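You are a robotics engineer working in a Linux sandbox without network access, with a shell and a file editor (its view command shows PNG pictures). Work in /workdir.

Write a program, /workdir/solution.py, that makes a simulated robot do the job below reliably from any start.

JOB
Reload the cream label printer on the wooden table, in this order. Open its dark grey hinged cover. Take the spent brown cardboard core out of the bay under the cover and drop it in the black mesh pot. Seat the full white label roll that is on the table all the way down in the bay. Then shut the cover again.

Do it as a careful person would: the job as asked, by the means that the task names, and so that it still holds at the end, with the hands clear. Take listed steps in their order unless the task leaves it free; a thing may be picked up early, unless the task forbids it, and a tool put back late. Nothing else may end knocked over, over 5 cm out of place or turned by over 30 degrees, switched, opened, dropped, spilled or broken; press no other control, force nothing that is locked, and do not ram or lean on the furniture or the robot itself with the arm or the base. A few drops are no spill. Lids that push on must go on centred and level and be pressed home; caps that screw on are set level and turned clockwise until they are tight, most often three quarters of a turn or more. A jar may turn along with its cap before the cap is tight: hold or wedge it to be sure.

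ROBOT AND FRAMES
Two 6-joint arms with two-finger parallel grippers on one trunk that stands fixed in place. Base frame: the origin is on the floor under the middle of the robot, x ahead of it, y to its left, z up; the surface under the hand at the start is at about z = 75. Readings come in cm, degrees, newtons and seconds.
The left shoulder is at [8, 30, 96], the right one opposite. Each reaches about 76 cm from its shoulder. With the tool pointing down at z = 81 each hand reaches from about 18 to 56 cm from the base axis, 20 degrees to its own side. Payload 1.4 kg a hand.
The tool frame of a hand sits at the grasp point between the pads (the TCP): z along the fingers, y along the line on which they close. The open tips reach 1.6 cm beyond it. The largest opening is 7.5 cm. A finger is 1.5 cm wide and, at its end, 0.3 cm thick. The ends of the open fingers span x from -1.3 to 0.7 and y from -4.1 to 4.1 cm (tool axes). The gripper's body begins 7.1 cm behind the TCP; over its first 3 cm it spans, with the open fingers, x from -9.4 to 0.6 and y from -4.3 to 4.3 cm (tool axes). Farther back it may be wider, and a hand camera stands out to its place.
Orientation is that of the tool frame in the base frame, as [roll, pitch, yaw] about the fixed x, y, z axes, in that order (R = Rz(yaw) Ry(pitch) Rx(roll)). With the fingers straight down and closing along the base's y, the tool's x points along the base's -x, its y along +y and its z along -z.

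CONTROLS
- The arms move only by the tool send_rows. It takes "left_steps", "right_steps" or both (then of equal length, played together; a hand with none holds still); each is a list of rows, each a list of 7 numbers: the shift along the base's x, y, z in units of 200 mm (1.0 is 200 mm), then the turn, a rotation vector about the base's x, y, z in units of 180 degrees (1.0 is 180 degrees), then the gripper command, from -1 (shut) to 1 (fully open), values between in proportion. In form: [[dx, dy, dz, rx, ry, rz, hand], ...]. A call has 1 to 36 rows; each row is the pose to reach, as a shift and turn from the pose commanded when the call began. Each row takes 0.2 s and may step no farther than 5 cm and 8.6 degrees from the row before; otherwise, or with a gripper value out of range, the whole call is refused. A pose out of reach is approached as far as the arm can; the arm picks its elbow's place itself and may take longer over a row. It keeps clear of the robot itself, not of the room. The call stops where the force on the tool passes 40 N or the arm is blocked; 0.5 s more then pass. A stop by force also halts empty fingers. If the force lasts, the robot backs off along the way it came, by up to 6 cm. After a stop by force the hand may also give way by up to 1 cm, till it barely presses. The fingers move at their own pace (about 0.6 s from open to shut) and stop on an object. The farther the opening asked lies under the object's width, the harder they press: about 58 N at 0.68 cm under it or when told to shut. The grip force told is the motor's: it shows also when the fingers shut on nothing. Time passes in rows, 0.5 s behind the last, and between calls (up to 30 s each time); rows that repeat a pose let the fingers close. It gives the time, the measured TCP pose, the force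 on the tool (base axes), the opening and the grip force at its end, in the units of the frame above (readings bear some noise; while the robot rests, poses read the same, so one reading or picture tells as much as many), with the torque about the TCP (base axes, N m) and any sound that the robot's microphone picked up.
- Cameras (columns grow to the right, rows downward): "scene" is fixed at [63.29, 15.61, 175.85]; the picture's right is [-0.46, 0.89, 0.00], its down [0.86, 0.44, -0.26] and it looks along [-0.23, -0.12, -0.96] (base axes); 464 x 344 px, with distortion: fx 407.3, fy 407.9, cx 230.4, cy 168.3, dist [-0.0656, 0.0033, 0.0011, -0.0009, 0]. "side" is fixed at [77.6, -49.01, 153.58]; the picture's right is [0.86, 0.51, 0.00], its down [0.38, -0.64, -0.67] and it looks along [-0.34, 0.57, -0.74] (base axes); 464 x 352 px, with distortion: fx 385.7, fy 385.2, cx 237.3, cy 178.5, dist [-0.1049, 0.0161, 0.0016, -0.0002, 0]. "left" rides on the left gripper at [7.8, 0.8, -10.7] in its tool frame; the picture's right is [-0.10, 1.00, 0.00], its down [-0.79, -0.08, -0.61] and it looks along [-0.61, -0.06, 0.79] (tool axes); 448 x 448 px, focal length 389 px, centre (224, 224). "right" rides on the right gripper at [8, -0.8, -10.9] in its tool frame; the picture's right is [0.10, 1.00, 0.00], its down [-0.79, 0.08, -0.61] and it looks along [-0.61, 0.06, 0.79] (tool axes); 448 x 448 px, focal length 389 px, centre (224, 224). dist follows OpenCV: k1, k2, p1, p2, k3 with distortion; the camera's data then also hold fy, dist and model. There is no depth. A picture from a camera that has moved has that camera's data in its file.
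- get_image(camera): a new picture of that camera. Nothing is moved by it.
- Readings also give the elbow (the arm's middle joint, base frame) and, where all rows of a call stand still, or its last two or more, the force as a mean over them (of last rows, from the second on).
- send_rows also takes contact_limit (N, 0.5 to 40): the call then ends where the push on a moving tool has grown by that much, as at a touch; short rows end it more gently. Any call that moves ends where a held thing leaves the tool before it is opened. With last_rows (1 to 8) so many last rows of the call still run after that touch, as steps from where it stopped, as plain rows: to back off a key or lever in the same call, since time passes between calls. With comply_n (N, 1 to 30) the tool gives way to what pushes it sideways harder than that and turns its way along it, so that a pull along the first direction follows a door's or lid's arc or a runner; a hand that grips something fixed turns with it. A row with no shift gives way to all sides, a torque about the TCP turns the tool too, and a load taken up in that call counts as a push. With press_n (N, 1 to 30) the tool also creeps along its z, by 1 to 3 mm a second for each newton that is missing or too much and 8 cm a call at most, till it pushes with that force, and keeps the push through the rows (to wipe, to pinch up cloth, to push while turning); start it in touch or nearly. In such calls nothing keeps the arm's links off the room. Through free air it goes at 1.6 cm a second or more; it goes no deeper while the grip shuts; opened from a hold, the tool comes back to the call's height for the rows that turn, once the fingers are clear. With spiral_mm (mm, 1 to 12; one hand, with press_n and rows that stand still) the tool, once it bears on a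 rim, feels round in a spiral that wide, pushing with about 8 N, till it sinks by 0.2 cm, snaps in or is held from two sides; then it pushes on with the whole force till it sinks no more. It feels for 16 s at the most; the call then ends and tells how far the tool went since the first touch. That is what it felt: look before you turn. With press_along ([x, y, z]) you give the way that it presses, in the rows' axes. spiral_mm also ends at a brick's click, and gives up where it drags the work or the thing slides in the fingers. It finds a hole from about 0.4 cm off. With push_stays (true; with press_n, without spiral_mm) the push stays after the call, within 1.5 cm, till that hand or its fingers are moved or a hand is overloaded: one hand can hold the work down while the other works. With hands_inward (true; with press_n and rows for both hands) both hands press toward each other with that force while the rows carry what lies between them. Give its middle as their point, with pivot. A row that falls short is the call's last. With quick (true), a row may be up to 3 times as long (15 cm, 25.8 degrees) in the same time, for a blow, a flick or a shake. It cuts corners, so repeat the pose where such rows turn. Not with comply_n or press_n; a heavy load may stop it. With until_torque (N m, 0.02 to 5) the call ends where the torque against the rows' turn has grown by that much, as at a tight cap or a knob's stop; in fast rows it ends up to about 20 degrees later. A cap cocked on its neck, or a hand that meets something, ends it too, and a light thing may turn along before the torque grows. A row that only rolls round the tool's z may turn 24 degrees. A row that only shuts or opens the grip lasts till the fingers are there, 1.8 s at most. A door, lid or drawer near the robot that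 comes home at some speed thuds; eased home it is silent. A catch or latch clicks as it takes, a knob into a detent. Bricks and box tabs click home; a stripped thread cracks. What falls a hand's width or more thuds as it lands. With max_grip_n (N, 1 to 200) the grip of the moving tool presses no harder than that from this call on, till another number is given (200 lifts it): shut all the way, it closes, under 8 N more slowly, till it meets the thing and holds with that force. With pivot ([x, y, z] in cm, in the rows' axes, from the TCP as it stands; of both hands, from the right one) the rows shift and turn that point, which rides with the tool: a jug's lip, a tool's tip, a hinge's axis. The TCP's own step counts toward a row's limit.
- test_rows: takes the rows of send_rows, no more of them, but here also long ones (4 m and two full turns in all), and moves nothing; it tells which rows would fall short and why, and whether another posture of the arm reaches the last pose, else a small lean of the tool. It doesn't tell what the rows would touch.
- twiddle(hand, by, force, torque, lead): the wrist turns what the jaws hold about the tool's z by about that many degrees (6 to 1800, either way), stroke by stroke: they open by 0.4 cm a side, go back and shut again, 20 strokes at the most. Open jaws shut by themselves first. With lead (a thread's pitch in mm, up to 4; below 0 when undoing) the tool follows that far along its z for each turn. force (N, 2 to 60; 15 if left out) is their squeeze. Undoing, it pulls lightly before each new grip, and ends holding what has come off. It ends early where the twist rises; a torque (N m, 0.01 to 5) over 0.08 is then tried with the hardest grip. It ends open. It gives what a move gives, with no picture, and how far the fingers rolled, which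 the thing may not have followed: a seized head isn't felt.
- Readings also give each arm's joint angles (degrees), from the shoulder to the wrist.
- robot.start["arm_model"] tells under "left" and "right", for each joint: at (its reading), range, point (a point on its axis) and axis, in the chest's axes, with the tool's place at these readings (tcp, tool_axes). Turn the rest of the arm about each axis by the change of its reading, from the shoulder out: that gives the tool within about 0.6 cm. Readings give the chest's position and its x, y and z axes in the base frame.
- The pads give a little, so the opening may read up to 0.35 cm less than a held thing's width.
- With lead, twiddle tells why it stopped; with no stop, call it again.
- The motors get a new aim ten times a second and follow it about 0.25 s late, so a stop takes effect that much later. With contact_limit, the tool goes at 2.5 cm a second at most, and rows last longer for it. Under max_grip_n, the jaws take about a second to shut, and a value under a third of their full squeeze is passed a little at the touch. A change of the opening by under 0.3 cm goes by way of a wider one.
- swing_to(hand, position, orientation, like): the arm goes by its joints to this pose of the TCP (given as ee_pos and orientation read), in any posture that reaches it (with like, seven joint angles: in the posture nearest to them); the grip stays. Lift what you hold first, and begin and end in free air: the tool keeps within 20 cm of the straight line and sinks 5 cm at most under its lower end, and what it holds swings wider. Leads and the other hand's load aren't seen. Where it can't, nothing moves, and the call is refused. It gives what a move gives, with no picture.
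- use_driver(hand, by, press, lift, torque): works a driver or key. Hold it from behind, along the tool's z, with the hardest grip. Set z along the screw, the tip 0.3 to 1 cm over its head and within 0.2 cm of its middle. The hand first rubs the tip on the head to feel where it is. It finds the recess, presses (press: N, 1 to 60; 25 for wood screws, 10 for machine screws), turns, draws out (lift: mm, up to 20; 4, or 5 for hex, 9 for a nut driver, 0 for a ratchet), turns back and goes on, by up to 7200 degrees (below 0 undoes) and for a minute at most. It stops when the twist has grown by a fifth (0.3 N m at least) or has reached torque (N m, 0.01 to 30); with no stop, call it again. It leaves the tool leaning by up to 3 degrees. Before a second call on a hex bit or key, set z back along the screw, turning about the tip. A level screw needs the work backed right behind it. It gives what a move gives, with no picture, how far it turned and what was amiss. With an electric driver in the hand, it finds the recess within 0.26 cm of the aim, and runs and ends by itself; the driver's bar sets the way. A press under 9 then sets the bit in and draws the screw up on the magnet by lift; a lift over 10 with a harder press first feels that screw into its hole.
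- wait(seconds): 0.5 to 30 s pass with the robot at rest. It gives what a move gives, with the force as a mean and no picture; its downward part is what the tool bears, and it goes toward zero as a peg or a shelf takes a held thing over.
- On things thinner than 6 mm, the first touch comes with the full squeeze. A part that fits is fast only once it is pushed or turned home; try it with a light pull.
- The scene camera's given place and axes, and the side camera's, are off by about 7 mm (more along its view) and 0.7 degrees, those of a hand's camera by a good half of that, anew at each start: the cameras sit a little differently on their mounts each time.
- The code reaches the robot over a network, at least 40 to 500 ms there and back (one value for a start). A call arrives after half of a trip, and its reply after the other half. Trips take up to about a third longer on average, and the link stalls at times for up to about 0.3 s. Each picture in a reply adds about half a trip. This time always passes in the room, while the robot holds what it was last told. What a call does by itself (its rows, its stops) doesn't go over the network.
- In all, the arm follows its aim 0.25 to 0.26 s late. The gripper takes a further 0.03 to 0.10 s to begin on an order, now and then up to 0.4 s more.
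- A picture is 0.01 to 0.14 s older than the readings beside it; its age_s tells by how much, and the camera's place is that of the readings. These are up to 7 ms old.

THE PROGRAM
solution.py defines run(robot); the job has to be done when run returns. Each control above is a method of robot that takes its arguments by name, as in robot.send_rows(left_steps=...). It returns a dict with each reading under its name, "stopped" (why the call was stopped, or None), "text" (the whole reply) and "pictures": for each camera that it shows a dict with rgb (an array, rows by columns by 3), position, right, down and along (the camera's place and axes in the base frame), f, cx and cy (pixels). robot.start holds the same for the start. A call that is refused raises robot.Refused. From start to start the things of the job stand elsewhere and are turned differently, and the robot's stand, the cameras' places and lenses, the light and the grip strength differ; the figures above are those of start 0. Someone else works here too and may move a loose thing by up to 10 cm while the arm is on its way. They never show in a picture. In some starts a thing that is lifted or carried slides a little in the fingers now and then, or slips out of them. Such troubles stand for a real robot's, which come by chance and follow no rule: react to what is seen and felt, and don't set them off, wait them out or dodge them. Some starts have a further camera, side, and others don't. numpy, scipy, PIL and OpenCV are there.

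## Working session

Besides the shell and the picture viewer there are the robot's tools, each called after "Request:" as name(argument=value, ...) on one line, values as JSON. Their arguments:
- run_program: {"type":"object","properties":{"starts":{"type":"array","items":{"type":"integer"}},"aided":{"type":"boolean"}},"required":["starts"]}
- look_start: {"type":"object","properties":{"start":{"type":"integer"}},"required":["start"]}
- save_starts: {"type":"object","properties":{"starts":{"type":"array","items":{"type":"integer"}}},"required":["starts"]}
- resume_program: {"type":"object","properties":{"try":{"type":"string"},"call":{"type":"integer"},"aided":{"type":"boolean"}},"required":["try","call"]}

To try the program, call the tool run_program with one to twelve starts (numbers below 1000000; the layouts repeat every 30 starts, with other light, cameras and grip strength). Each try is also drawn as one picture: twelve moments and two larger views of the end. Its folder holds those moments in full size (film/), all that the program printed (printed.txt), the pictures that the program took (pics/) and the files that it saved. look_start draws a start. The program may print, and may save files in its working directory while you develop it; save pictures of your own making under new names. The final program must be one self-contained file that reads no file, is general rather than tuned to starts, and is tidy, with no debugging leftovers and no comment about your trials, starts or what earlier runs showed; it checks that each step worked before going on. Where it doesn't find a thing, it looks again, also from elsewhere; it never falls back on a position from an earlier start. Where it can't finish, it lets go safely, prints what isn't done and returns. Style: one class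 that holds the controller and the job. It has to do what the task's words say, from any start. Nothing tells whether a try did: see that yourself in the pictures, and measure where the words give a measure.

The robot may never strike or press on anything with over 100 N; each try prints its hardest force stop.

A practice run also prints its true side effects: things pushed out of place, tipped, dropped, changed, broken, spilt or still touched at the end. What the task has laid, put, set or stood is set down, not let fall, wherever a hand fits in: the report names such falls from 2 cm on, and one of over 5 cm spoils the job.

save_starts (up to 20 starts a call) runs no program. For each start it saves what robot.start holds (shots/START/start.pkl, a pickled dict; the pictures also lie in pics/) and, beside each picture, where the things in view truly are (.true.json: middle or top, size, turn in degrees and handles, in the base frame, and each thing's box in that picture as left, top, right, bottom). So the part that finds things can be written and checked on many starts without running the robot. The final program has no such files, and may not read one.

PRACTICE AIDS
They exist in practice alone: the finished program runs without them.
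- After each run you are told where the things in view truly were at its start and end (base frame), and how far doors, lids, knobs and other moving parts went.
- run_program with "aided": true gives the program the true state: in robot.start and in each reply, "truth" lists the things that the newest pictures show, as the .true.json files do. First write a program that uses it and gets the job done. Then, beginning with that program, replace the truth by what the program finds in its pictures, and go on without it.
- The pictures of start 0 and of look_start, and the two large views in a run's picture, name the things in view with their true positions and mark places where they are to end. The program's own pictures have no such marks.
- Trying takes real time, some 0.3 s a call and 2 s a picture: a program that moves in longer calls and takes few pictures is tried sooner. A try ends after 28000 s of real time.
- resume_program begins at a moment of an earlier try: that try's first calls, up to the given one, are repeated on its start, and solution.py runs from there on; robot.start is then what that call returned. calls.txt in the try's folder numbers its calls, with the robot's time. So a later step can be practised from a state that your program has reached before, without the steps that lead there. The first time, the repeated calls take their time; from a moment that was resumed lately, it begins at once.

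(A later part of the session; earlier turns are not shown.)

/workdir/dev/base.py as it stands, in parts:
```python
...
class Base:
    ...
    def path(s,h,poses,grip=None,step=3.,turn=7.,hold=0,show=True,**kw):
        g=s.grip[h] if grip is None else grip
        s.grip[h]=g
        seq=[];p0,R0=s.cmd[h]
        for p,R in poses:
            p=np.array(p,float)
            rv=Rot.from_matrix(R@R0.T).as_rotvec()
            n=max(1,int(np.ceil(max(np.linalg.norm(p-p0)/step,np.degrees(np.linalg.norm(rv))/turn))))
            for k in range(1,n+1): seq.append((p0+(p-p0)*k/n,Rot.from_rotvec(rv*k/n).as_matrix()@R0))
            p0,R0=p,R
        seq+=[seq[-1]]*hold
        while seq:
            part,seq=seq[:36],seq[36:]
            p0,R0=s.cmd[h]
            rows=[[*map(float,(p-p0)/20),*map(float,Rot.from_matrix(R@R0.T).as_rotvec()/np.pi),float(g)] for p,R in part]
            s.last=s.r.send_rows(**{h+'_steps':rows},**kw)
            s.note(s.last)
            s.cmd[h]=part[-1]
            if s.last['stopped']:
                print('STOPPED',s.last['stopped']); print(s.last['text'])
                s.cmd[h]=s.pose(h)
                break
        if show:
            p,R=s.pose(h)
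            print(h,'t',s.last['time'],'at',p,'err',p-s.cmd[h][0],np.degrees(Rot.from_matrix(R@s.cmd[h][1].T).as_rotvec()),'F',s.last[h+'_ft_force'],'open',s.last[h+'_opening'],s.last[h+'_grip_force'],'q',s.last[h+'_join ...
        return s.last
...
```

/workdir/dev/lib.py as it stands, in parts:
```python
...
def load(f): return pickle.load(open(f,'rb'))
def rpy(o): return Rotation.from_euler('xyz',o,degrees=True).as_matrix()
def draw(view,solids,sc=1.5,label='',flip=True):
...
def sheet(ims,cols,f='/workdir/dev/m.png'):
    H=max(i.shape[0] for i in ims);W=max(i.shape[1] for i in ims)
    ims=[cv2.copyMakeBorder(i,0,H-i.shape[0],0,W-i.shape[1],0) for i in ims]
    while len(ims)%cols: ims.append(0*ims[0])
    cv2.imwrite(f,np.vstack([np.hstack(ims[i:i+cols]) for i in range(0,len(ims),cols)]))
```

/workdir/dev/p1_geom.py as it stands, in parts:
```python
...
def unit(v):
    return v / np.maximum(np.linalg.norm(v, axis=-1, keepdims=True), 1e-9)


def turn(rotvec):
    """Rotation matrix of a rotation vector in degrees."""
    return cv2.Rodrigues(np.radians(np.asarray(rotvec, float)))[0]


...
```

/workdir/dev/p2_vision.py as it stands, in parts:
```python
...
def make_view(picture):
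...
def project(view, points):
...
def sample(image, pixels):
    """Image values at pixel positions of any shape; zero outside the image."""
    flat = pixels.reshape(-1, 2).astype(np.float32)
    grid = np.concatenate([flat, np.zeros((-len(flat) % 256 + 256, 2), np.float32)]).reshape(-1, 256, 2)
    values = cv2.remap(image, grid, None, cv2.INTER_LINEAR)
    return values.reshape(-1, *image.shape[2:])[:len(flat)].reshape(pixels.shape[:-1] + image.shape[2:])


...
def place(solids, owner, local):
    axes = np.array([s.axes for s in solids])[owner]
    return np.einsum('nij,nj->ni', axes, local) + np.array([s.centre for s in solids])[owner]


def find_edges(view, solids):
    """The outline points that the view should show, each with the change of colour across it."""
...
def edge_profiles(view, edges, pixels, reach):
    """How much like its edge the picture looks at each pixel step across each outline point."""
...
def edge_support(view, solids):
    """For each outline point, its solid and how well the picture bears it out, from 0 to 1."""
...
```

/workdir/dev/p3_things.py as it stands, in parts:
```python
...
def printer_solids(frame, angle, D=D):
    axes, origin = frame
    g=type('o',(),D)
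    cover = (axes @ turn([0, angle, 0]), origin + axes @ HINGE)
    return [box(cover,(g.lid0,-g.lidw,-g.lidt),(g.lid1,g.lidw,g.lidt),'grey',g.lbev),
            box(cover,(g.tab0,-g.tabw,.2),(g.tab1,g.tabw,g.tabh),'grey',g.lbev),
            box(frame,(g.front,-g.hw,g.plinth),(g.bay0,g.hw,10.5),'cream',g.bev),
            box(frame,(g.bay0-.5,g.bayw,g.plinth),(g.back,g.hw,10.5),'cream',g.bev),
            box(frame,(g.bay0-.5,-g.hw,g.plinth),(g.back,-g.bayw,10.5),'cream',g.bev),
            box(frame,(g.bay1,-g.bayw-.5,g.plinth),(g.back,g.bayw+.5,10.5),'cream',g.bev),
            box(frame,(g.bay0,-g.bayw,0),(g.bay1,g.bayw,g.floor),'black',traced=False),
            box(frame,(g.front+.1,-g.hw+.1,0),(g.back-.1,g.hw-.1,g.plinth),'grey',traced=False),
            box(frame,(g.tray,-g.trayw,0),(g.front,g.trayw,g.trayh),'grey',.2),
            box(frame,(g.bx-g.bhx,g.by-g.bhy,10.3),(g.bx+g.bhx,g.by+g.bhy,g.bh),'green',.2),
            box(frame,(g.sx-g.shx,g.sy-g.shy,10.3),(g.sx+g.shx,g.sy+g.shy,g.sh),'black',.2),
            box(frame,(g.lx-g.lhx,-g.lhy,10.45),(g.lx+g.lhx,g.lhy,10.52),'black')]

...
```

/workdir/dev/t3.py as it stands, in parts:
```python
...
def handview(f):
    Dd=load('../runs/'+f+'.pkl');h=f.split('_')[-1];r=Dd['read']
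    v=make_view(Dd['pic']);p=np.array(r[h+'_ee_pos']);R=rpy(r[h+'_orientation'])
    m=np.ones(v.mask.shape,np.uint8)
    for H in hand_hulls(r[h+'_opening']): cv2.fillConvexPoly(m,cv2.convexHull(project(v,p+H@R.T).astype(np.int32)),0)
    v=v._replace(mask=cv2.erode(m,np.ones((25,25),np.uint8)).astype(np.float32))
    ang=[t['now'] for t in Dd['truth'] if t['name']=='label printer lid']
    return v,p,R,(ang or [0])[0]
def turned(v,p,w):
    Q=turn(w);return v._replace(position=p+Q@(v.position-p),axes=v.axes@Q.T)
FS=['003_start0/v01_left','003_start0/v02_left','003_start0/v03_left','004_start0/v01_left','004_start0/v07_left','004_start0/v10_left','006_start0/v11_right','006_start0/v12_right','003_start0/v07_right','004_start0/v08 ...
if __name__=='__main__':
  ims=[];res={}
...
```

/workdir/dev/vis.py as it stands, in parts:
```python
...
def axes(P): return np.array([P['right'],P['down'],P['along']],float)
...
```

View /workdir/dev/m.png

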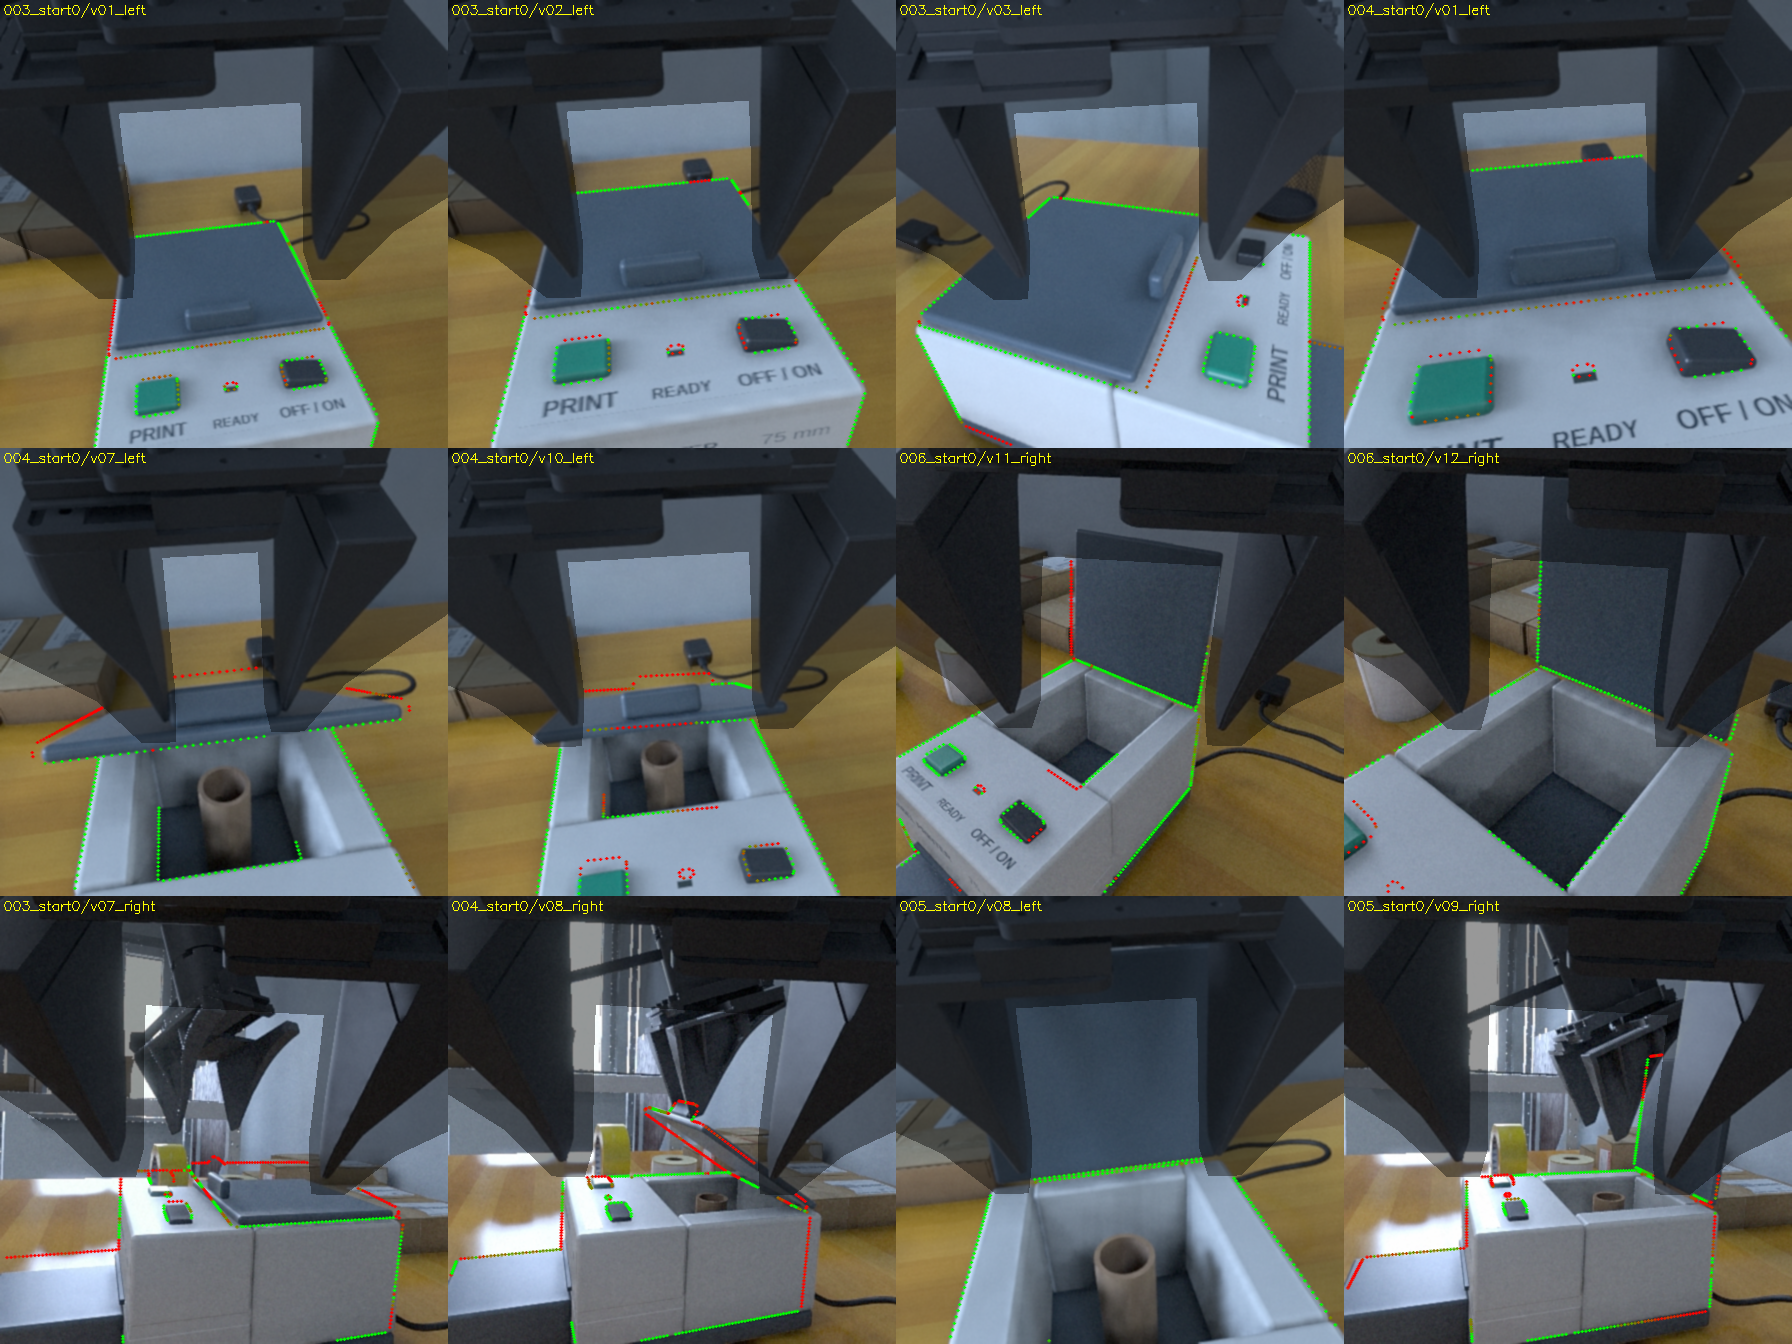

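```bash
cd /workdir/dev; sed -i "s/(g.bay1,g.bayw,g.floor),'black',traced=False)/(g.bay1,g.bayw,g.floor),'black')/" p3_things.py; cat > joint.py <<'E'
from t3 import *
def joint(items,Dcur,names,sig,widths):
    # items: list of [scene(x,D), x, prior, spread]
    D0=dict(Dcur);Dcur=dict(Dcur);n=len(names)
    for width in widths:
        packs=[]
        for sc,x,prior,spread in items:
            view,solids=sc(x,Dcur);e=find_edges(view,solids);px=project(view,place(solids,e.owner,e.local));J=[]
            for nd in np.eye(len(x))*.02:
                o,m=sc(x+nd,Dcur);J.append(((project(o,place(m,e.owner,e.local))-px)*e.normal).sum(1)/.02)
            half=np.array([s.half for s in solids])[e.owner];bev=np.array([s.bevel for s in solids])[e.owner][:,None]
            for k in names:
                o,m=sc(x,{**Dcur,k:Dcur[k]+.01});h2=np.array([s.half for s in m])[e.owner]
                b2=np.array([s.bevel for s in m])[e.owner][:,None]
                inner=np.clip(e.local,-(half-bev),half-bev);nrm=(e.local-inner)/np.maximum(bev,1e-9)
                loc=inner*(h2-b2)/(half-bev)+nrm*b2
                J.append(((project(o,place(m,e.owner,loc))-px)*e.normal).sum(1)/.01)
            off,match=edge_profiles(view,e,px,int(3*width)+2)
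            match=match**3/(match**2+.04)*match/(match.max(1,keepdims=True)+.05)
            packs.append((np.array(J).T,off,match))
        N=n+sum(len(i[1]) for i in items);step=np.zeros(N)
        for _ in range(6):
            H=np.zeros((N,N));g=np.zeros(N);H[:n,:n]=np.diag(sig**-2.);g[:n]=np.array([D0[k]-Dcur[k] for k in names])/sig**2;a=n
            for (sc,x,prior,spread),(J,off,match) in zip(items,packs):
                idx=np.r_[a:a+len(x),0:n];pull=match*np.exp(-.5*((off-(J@step[idx])[:,None])/width)**2);t=pull.sum(1)+1e-9;w=t/(t+.1)/(4+width**2)
                H[np.ix_(idx,idx)]+=J.T@(J*w[:,None]);g[idx]+=J.T@(w*(pull@off)/t)
                i2=np.r_[a:a+len(x)];H[i2,i2]+=spread**-2.;g[i2]+=(prior-x)/spread**2;a+=len(x)
            step=np.linalg.solve(H,g)
        for k,s in zip(names,step): Dcur[k]+=s
        a=n
        for it in items: it[1]=it[1]+step[a:a+len(it[1])];a+=len(it[1])
    sd=np.sqrt(np.diag(np.linalg.inv(H)))[:n]
    print(' '.join(f'{k}={Dcur[k]:.2f}({s:.2f})' for k,s in zip(names,sd)))
    return Dcur
if __name__=='__main__':
    items=[];D1={**D,'lid0':-12.8,'lid1':-.3,'lidw':7.1,'lx':-10.0}
    for f in FS[:9]+FS[10:11]:
        v,p,R,a=handview(f)
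        sc=lambda x,D=D1,v=v,p=p,a=a:(turned(v,p,x[3:6]),printer_solids((EYE,vec(53.2,3,75)+x[:3]),a,D))
        sp=vec(1,1,1,3,3,3);items.append([sc,fit(sc,np.zeros(6),sp)[0],np.zeros(6),sp])
    for s in range(30):
        st=load(f'../shots/{s}/start.pkl');c=[t for t in json.load(open(f'../shots/{s}/pics/000_scene.true.json'))['things'] if t['name']=='label printer lid'][0]['pivot']
        for cam in('scene','side'):
            v=make_view(st['pictures'][cam]);o=vec(c[0]-6.5,c[1],75)
            sc=lambda x,D=D1,v=v,o=o:(v,printer_solids((turn([0,0,x[3]]),o+x[:3]),0,D))
            sp=vec(1.5,1.5,1.2,.7);x,q=fit(sc,np.zeros(4),sp)
            if q>.6: items.append([sc,x,np.zeros(4),sp])
    print(len(items))
    names=[k for k in D if k not in('hw','floor','by','tab0','tab1','tabw','bx')]
    D2=joint(items,D1,names,np.full(len(names),.4),(6,5,4,3,3,2,2,2,1.5,1.5))
    print(np.mean([i[1] for i in items[10:]],0),np.std([i[1] for i in items[10:]],0))
    for it in items[:10]: print(it[1],edge_support(*it[0](it[1],D2))[1].mean().round(2))
    sheet([draw(*it[0](it[1],D2),1.) for it in items[1:9]],4);pickle.dump(D2,open('D2.pkl','wb'))
E
time python3 joint.py
```

```text
67
front=-13.21(0.02) bay0=-5.24(0.03) bay1=5.19(0.05) back=6.66(0.03) bayw=4.80(0.02) plinth=2.15(0.04) tray=-22.58(0.04) trayw=4.51(0.02) trayh=4.26(0.07) bhx=0.96(0.02) bhy=1.24(0.01) bh=10.94(0.04) sx=-9.79(0.03) sy=-4.34(0.02) shx=0.79(0.02) shy=1.27(0.02) sh=11.02(0.05) lx=-10.00(0.03) lhx=0.20(0.02) lhy=0.37(0.03) lid0=-12.67(0.02) lid1=-0.04(0.03) lidw=7.00(0.02) lidt=0.31(0.02) tabh=1.89(0.03) bev=0.26(0.03) lbev=0.17(0.06)
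[-0.02 -0.05  0.29  0.04] [0.59 0.72 0.64 0.23]
[ 1.17 -0.05 -0.66  1.03 -0.69 -2.45] 0.98
[ 1.25 -0.06 -0.71  0.8  -0.79 -2.72] 0.94
[ 0.43 -0.54 -0.85  1.63 -2.15 -2.51] 0.92
[ 1.1  -0.22 -0.71  0.81 -0.65 -2.64] 0.92
[ 0.94 -0.13 -0.82  0.82 -0.26 -2.53] 0.88
[ 1.09 -0.15 -0.65  0.87 -0.55 -2.54] 0.91
[-0.1   0.16  0.06  1.94  0.25 -2.15] 0.97
[-0.28  0.22  0.16  1.44  0.42 -2.42] 0.95
[-0.33 -0.16 -0.57 -1.46  1.19 -0.02] 0.48
[ 1.31 -0.03 -0.65  1.32 -0.44 -2.58] 0.93
real	0m27.089s
user	0m26.650s
sys	0m1.381s
```

View /workdir/dev/m.png

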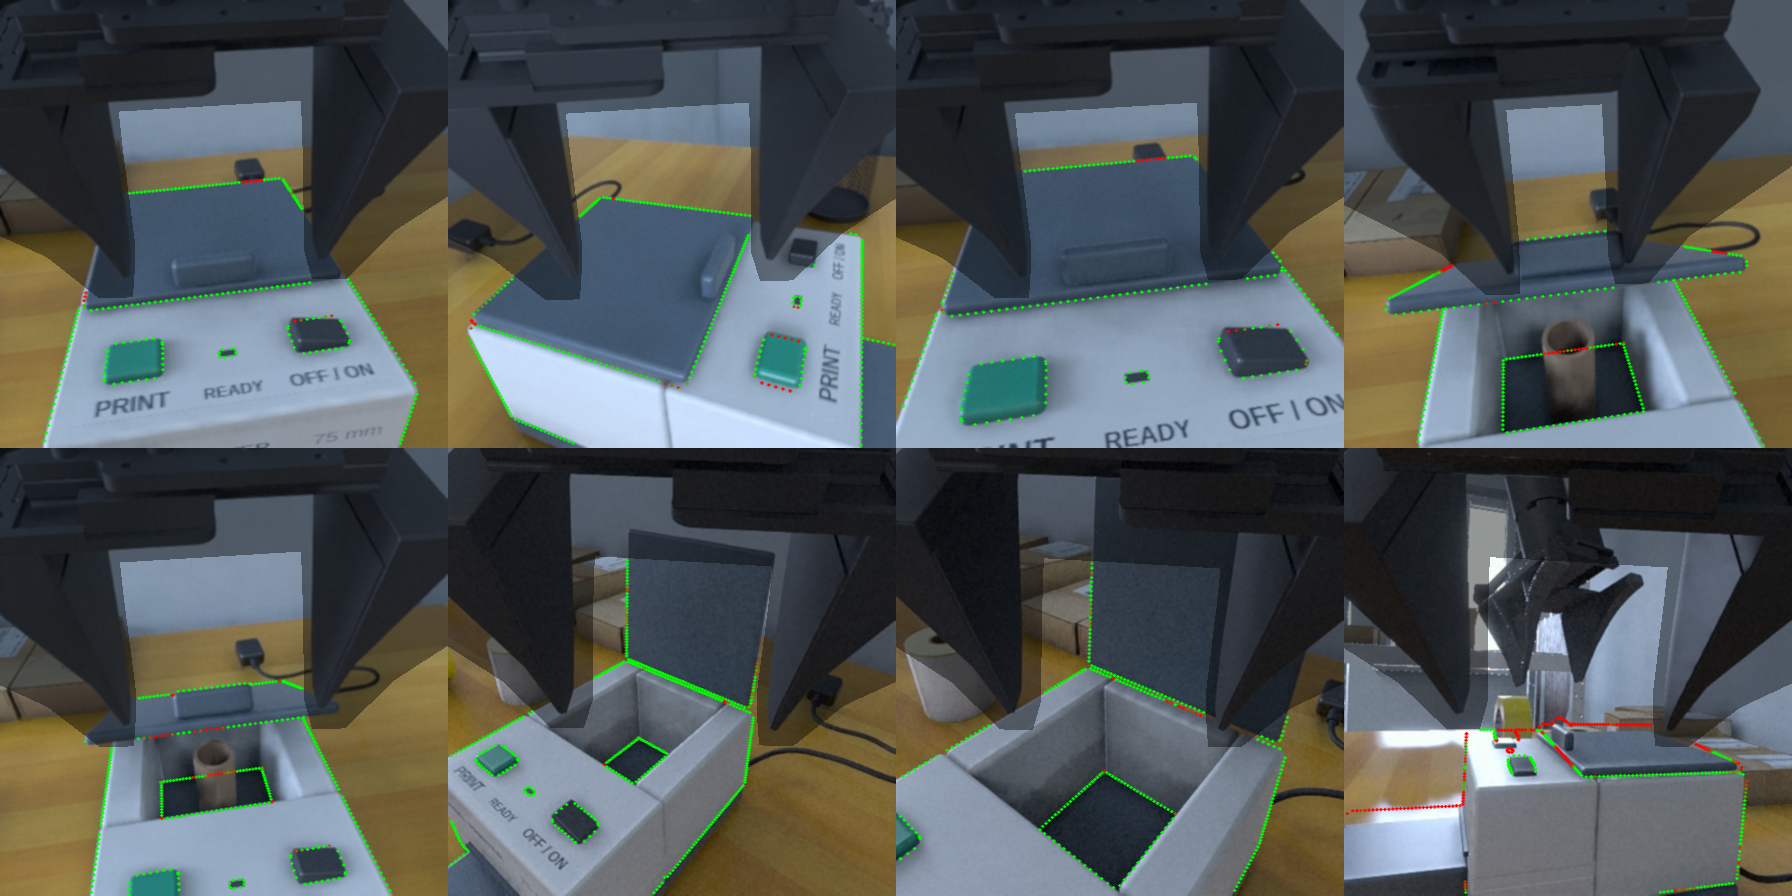

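```bash
cd /workdir/dev; cat > t4.py <<'E'
from lib import *
# tips in all start pictures, in the nominal camera frame
res={}
for h in('left','right'):
    T=[];mounts=[]
    for s in range(30):
        st=load(f'../shots/{s}/start.pkl');P=st['pictures'][h];v=make_view(P)
        p=np.array(st[h+'_ee_pos']);R=rpy(st[h+'_orientation'])
        mounts.append(np.r_[R.T@(v.position-p),(v.axes@R).ravel()])
        im=v.rgb;w=(im[...,0]-im[...,2])/(im[...,0]+im[...,2]+20)
        dark=((w<.12)&(im.sum(2)<260)).astype(np.uint8)
        dark=cv2.morphologyEx(dark,cv2.MORPH_OPEN,np.ones((3,3)))
        row=[]
        for sx in (70,400):
            n,l=cv2.connectedComponents(dark[:330]);m=l==l[320,sx]
            ys,xs=np.nonzero(m);k=ys<ys.min()+3;row+=[xs[k].mean(),ys.min()]
        T.append(row)
    T=np.array(T);print(h,np.mean(mounts,0).round(3),np.std(mounts,0).max());
    med=np.median(T,0);ok=(np.abs(T-med)<40).all(1);print(ok.sum(),T[ok].mean(0),T[ok].std(0),med,np.nonzero(ok)[0]);res[h]=(T,ok)
    print((T[ok][:,2]-T[ok][:,0]).round(0))
ims=[]
for f in('v01_left','v03_left','v05_left'):
    im=load(f'../runs/007_start0/{f}.pkl')['pic']['rgb'][150:330,60:390]
    im=cv2.resize(np.clip(255*(im/255.)**.6,0,255).astype(np.uint8)[...,::-1],None,fx=1.8,fy=1.8,interpolation=cv2.INTER_CUBIC);ims.append(im)
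sheet(ims,3)
E
python3 t4.py
```

```text
left [  7.99   0.78 -10.94  -0.1    0.99  -0.    -0.79  -0.08  -0.61  -0.61  -0.06   0.79] 0.05804370944894342
20 [116.55 185.15 326.55 169.4 ] [8.72 9.47 6.9  6.16] [113.5  183.5  329.76 167.  ] [ 0  2  3  4  5  6  7  8  9 10 11 12 16 18 20 22 23 25 28 29]
[198. 205. 215. 208. 209. 193. 220. 214. 222. 219. 209. 205. 213. 207. 213. 218. 205. 216. 205. 206.]
right [  8.01  -0.79 -11.     0.1    0.99  -0.    -0.79   0.08  -0.61  -0.61   0.06   0.79] 0.025809281112133275
17 [118.55 169.35 327.65 185.47] [10.71  9.79 11.93 12.93] [114.3  161.5  328.79 185.5 ] [ 2  3  4  5  7  8 10 12 14 19 20 21 22 23 25 28 29]
[201. 198. 220. 212. 202. 206. 198. 223. 193. 211. 213. 204. 217. 216. 225. 210. 206.]
```

View /workdir/dev/m.png

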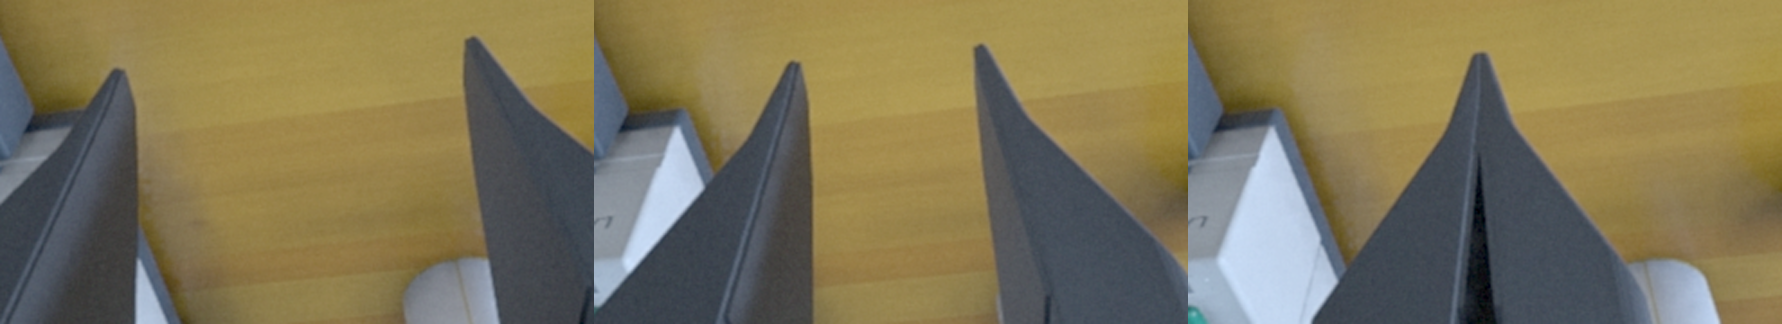

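```bash
cd /workdir/dev; cat > t5.py <<'E'
from lib import *
V0=np.array([(.65,2.2,-3.2),(.65,.85,-.7),(.65,.27,1.6),(.65,.0,1.6),(-.5,0,1.6),(-1.8,0.05,0),(-3.9,.35,-2.5)])
NS=[10,10,2,5,7,10]
def pts(V,opening):
    P=[];T=[]
    for s in(1,-1):
        W=(V+[0,opening/2,0])*[1,s,1]
        for a,b,n in zip(W,W[1:],NS):
            f=((np.arange(n)+.5)/n)[:,None];P.append(a+(b-a)*f);T.append(0*f+(b-a)*s)
    return np.concatenate(P),unit(np.concatenate(T))
def toolview(P,p,R):
    v=make_view(P);return v._replace(position=R.T@(v.position-p),axes=v.axes@R)
def pix(v,V,opening,m):
    P,T=pts(V,opening);v=v._replace(position=v.position+m[:3],axes=v.axes@turn(m[3:]).T);a=project(v,P);t=unit(project(v,P+.05*T)-a)
    return a,np.stack([-t[:,1],t[:,0]],1)
con=unit(np.log(vec(135,95,25)+15)-np.log(vec(35,35,40)+15))
def coarse(v,V,op):
    sh=cv2.GaussianBlur(np.log(v.rgb[...,0]+15),(0,0),2)
    a,n=pix(v,V,op,np.zeros(6));P,_=pts(V,op)
    g=np.stack(np.meshgrid(np.arange(-1.2,1.21,.1),np.arange(-1.2,1.21,.1),np.arange(-1.8,1.81,.2)),-1).reshape(-1,3)@v.axes
    q=project(v,P[None]-g[:,None]);sc=np.tanh((sample(sh,q+2*n)-sample(sh,q-2*n))/.3).mean(1)
    return np.r_[g[sc.argmax()],0,0,0],sc.max()
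groups=[]
for h in('left','right'):
    for s in range(30):
        st=load(f'../shots/{s}/start.pkl');groups.append([(toolview(st['pictures'][h],np.array(st[h+'_ee_pos']),rpy(st[h+'_orientation'])),7.5)])
for k,fs in((0,('v01_left','v03_left','v05_left')),(30,('v02_right','v04_right','v06_right'))):
    for f in fs:
        Dd=load(f'../runs/007_start0/{f}.pkl');h=f[4:];r=Dd['read'];groups[k].append((toolview(Dd['pic'],np.array(r[h+'_ee_pos']),rpy(r[h+'_orientation'])),r[h+'_opening']))
V=V0.copy();M=[]
for g in groups:
    m,s=coarse(g[0][0],V,7.5);M.append(m)
M=np.array(M);print(s)
sigV=np.full(V.shape,.5);sigV[:4,0]=.03;sigV[2:5,2]=.02;sigV[3:5,1]=.02;sigV[0,2]=sigV[5,2]=sigV[6,2]=.01;sigV=sigV.ravel();sm=vec(.5,.5,.5,.4,.4,.4)
for width in(6,5,4,3,3,2,2,1.5,1.5,1.5):
    n=V.size;N=n+6*len(M);H=np.zeros((N,N));gg=np.zeros(N);H[:n,:n]=np.diag(sigV**-2);gg[:n]=(V0-V).ravel()/sigV**2;R=[]
    for k,g in enumerate(groups):
        idx=np.r_[0:n,n+6*k:n+6*k+6];i2=idx[n:];H[i2,i2]+=sm**-2;gg[i2]-=M[k]/sm**2
        for v,op in g:
            a,nr=pix(v,V,op,M[k]);J=[((pix(v,V+d[:n].reshape(-1,3),op,M[k]+d[n:])[0]-a)*nr).sum(1)/.01 for d in np.eye(n+6)*.01];J=np.array(J).T
            off,match=edge_profiles(v,Edges(None,None,nr,0*a[:,:1]+con),a,int(3*width)+2)
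            pull=match**3*np.exp(-.5*(off/width)**2);t=pull.sum(1)+1e-9;w=t/(t+.05)/(1+width**2);r=pull@off/t
            if op<1: w[np.tile(np.r_[np.zeros(22),np.ones(22)],2)>0]=0
            if len(g)>1: w*=5
            H[np.ix_(idx,idx)]+=J.T@(J*w[:,None]);gg[idx]+=J.T@(w*r);R+=list(r[t>.05])
    st=np.linalg.solve(H,gg);V=V+st[:n].reshape(-1,3);M=M+st[n:].reshape(-1,6)
print(V,np.std(R));print(M[:30].mean(0),M[30:].mean(0),M.std(0));print(M[0],M[30]);print(np.array([g[0][0].axes@m[:3] for g,m in zip(groups,M)]).std(0),np.abs(np.array([g[0][0].axes@m[:3] for g,m in zip(groups,M)])).max(0))
ims=[]
for k,j in((0,1),(0,2),(0,3),(30,2),(5,0),(13,0),(36,0),(46,0)):
    v,op=groups[k][j];im=draw(v,None,1.4,flip=False)
    for p in pix(v,V,op,M[k])[0]: cv2.circle(im,tuple(((p+.5)*1.4*8-4).astype(int).tolist()),8,(0,255,0),-1,cv2.LINE_AA,3)
    ims.append(im[190:480,80:560])
sheet(ims,4)
E
time python3 t5.py
```

```text
0.76129115
[[ 0.7   1.48 -3.2 ]
 [ 0.72  0.64 -1.22]
 [ 0.65  0.2   1.57]
 [ 0.56 -0.03  1.59]
 [-0.52 -0.02  1.61]
 [-1.91 -0.02  0.  ]
 [-4.14  0.13 -2.5 ]] 0.20772731147041515
[-0.1   0.05  0.17 -0.06  0.02 -0.01] [-0.14 -0.    0.31 -0.04  0.02  0.04] [0.38 0.3  0.45 0.16 0.12 0.13]
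[ 0.53  0.12 -0.79 -0.17  0.23  0.16] [-0.15 -0.17  0.35 -0.36 -0.6   0.12]
[0.3  0.27 0.52] [0.73 0.62 1.37]
real	0m13.895s
user	0m12.952s
sys	0m1.571s
```

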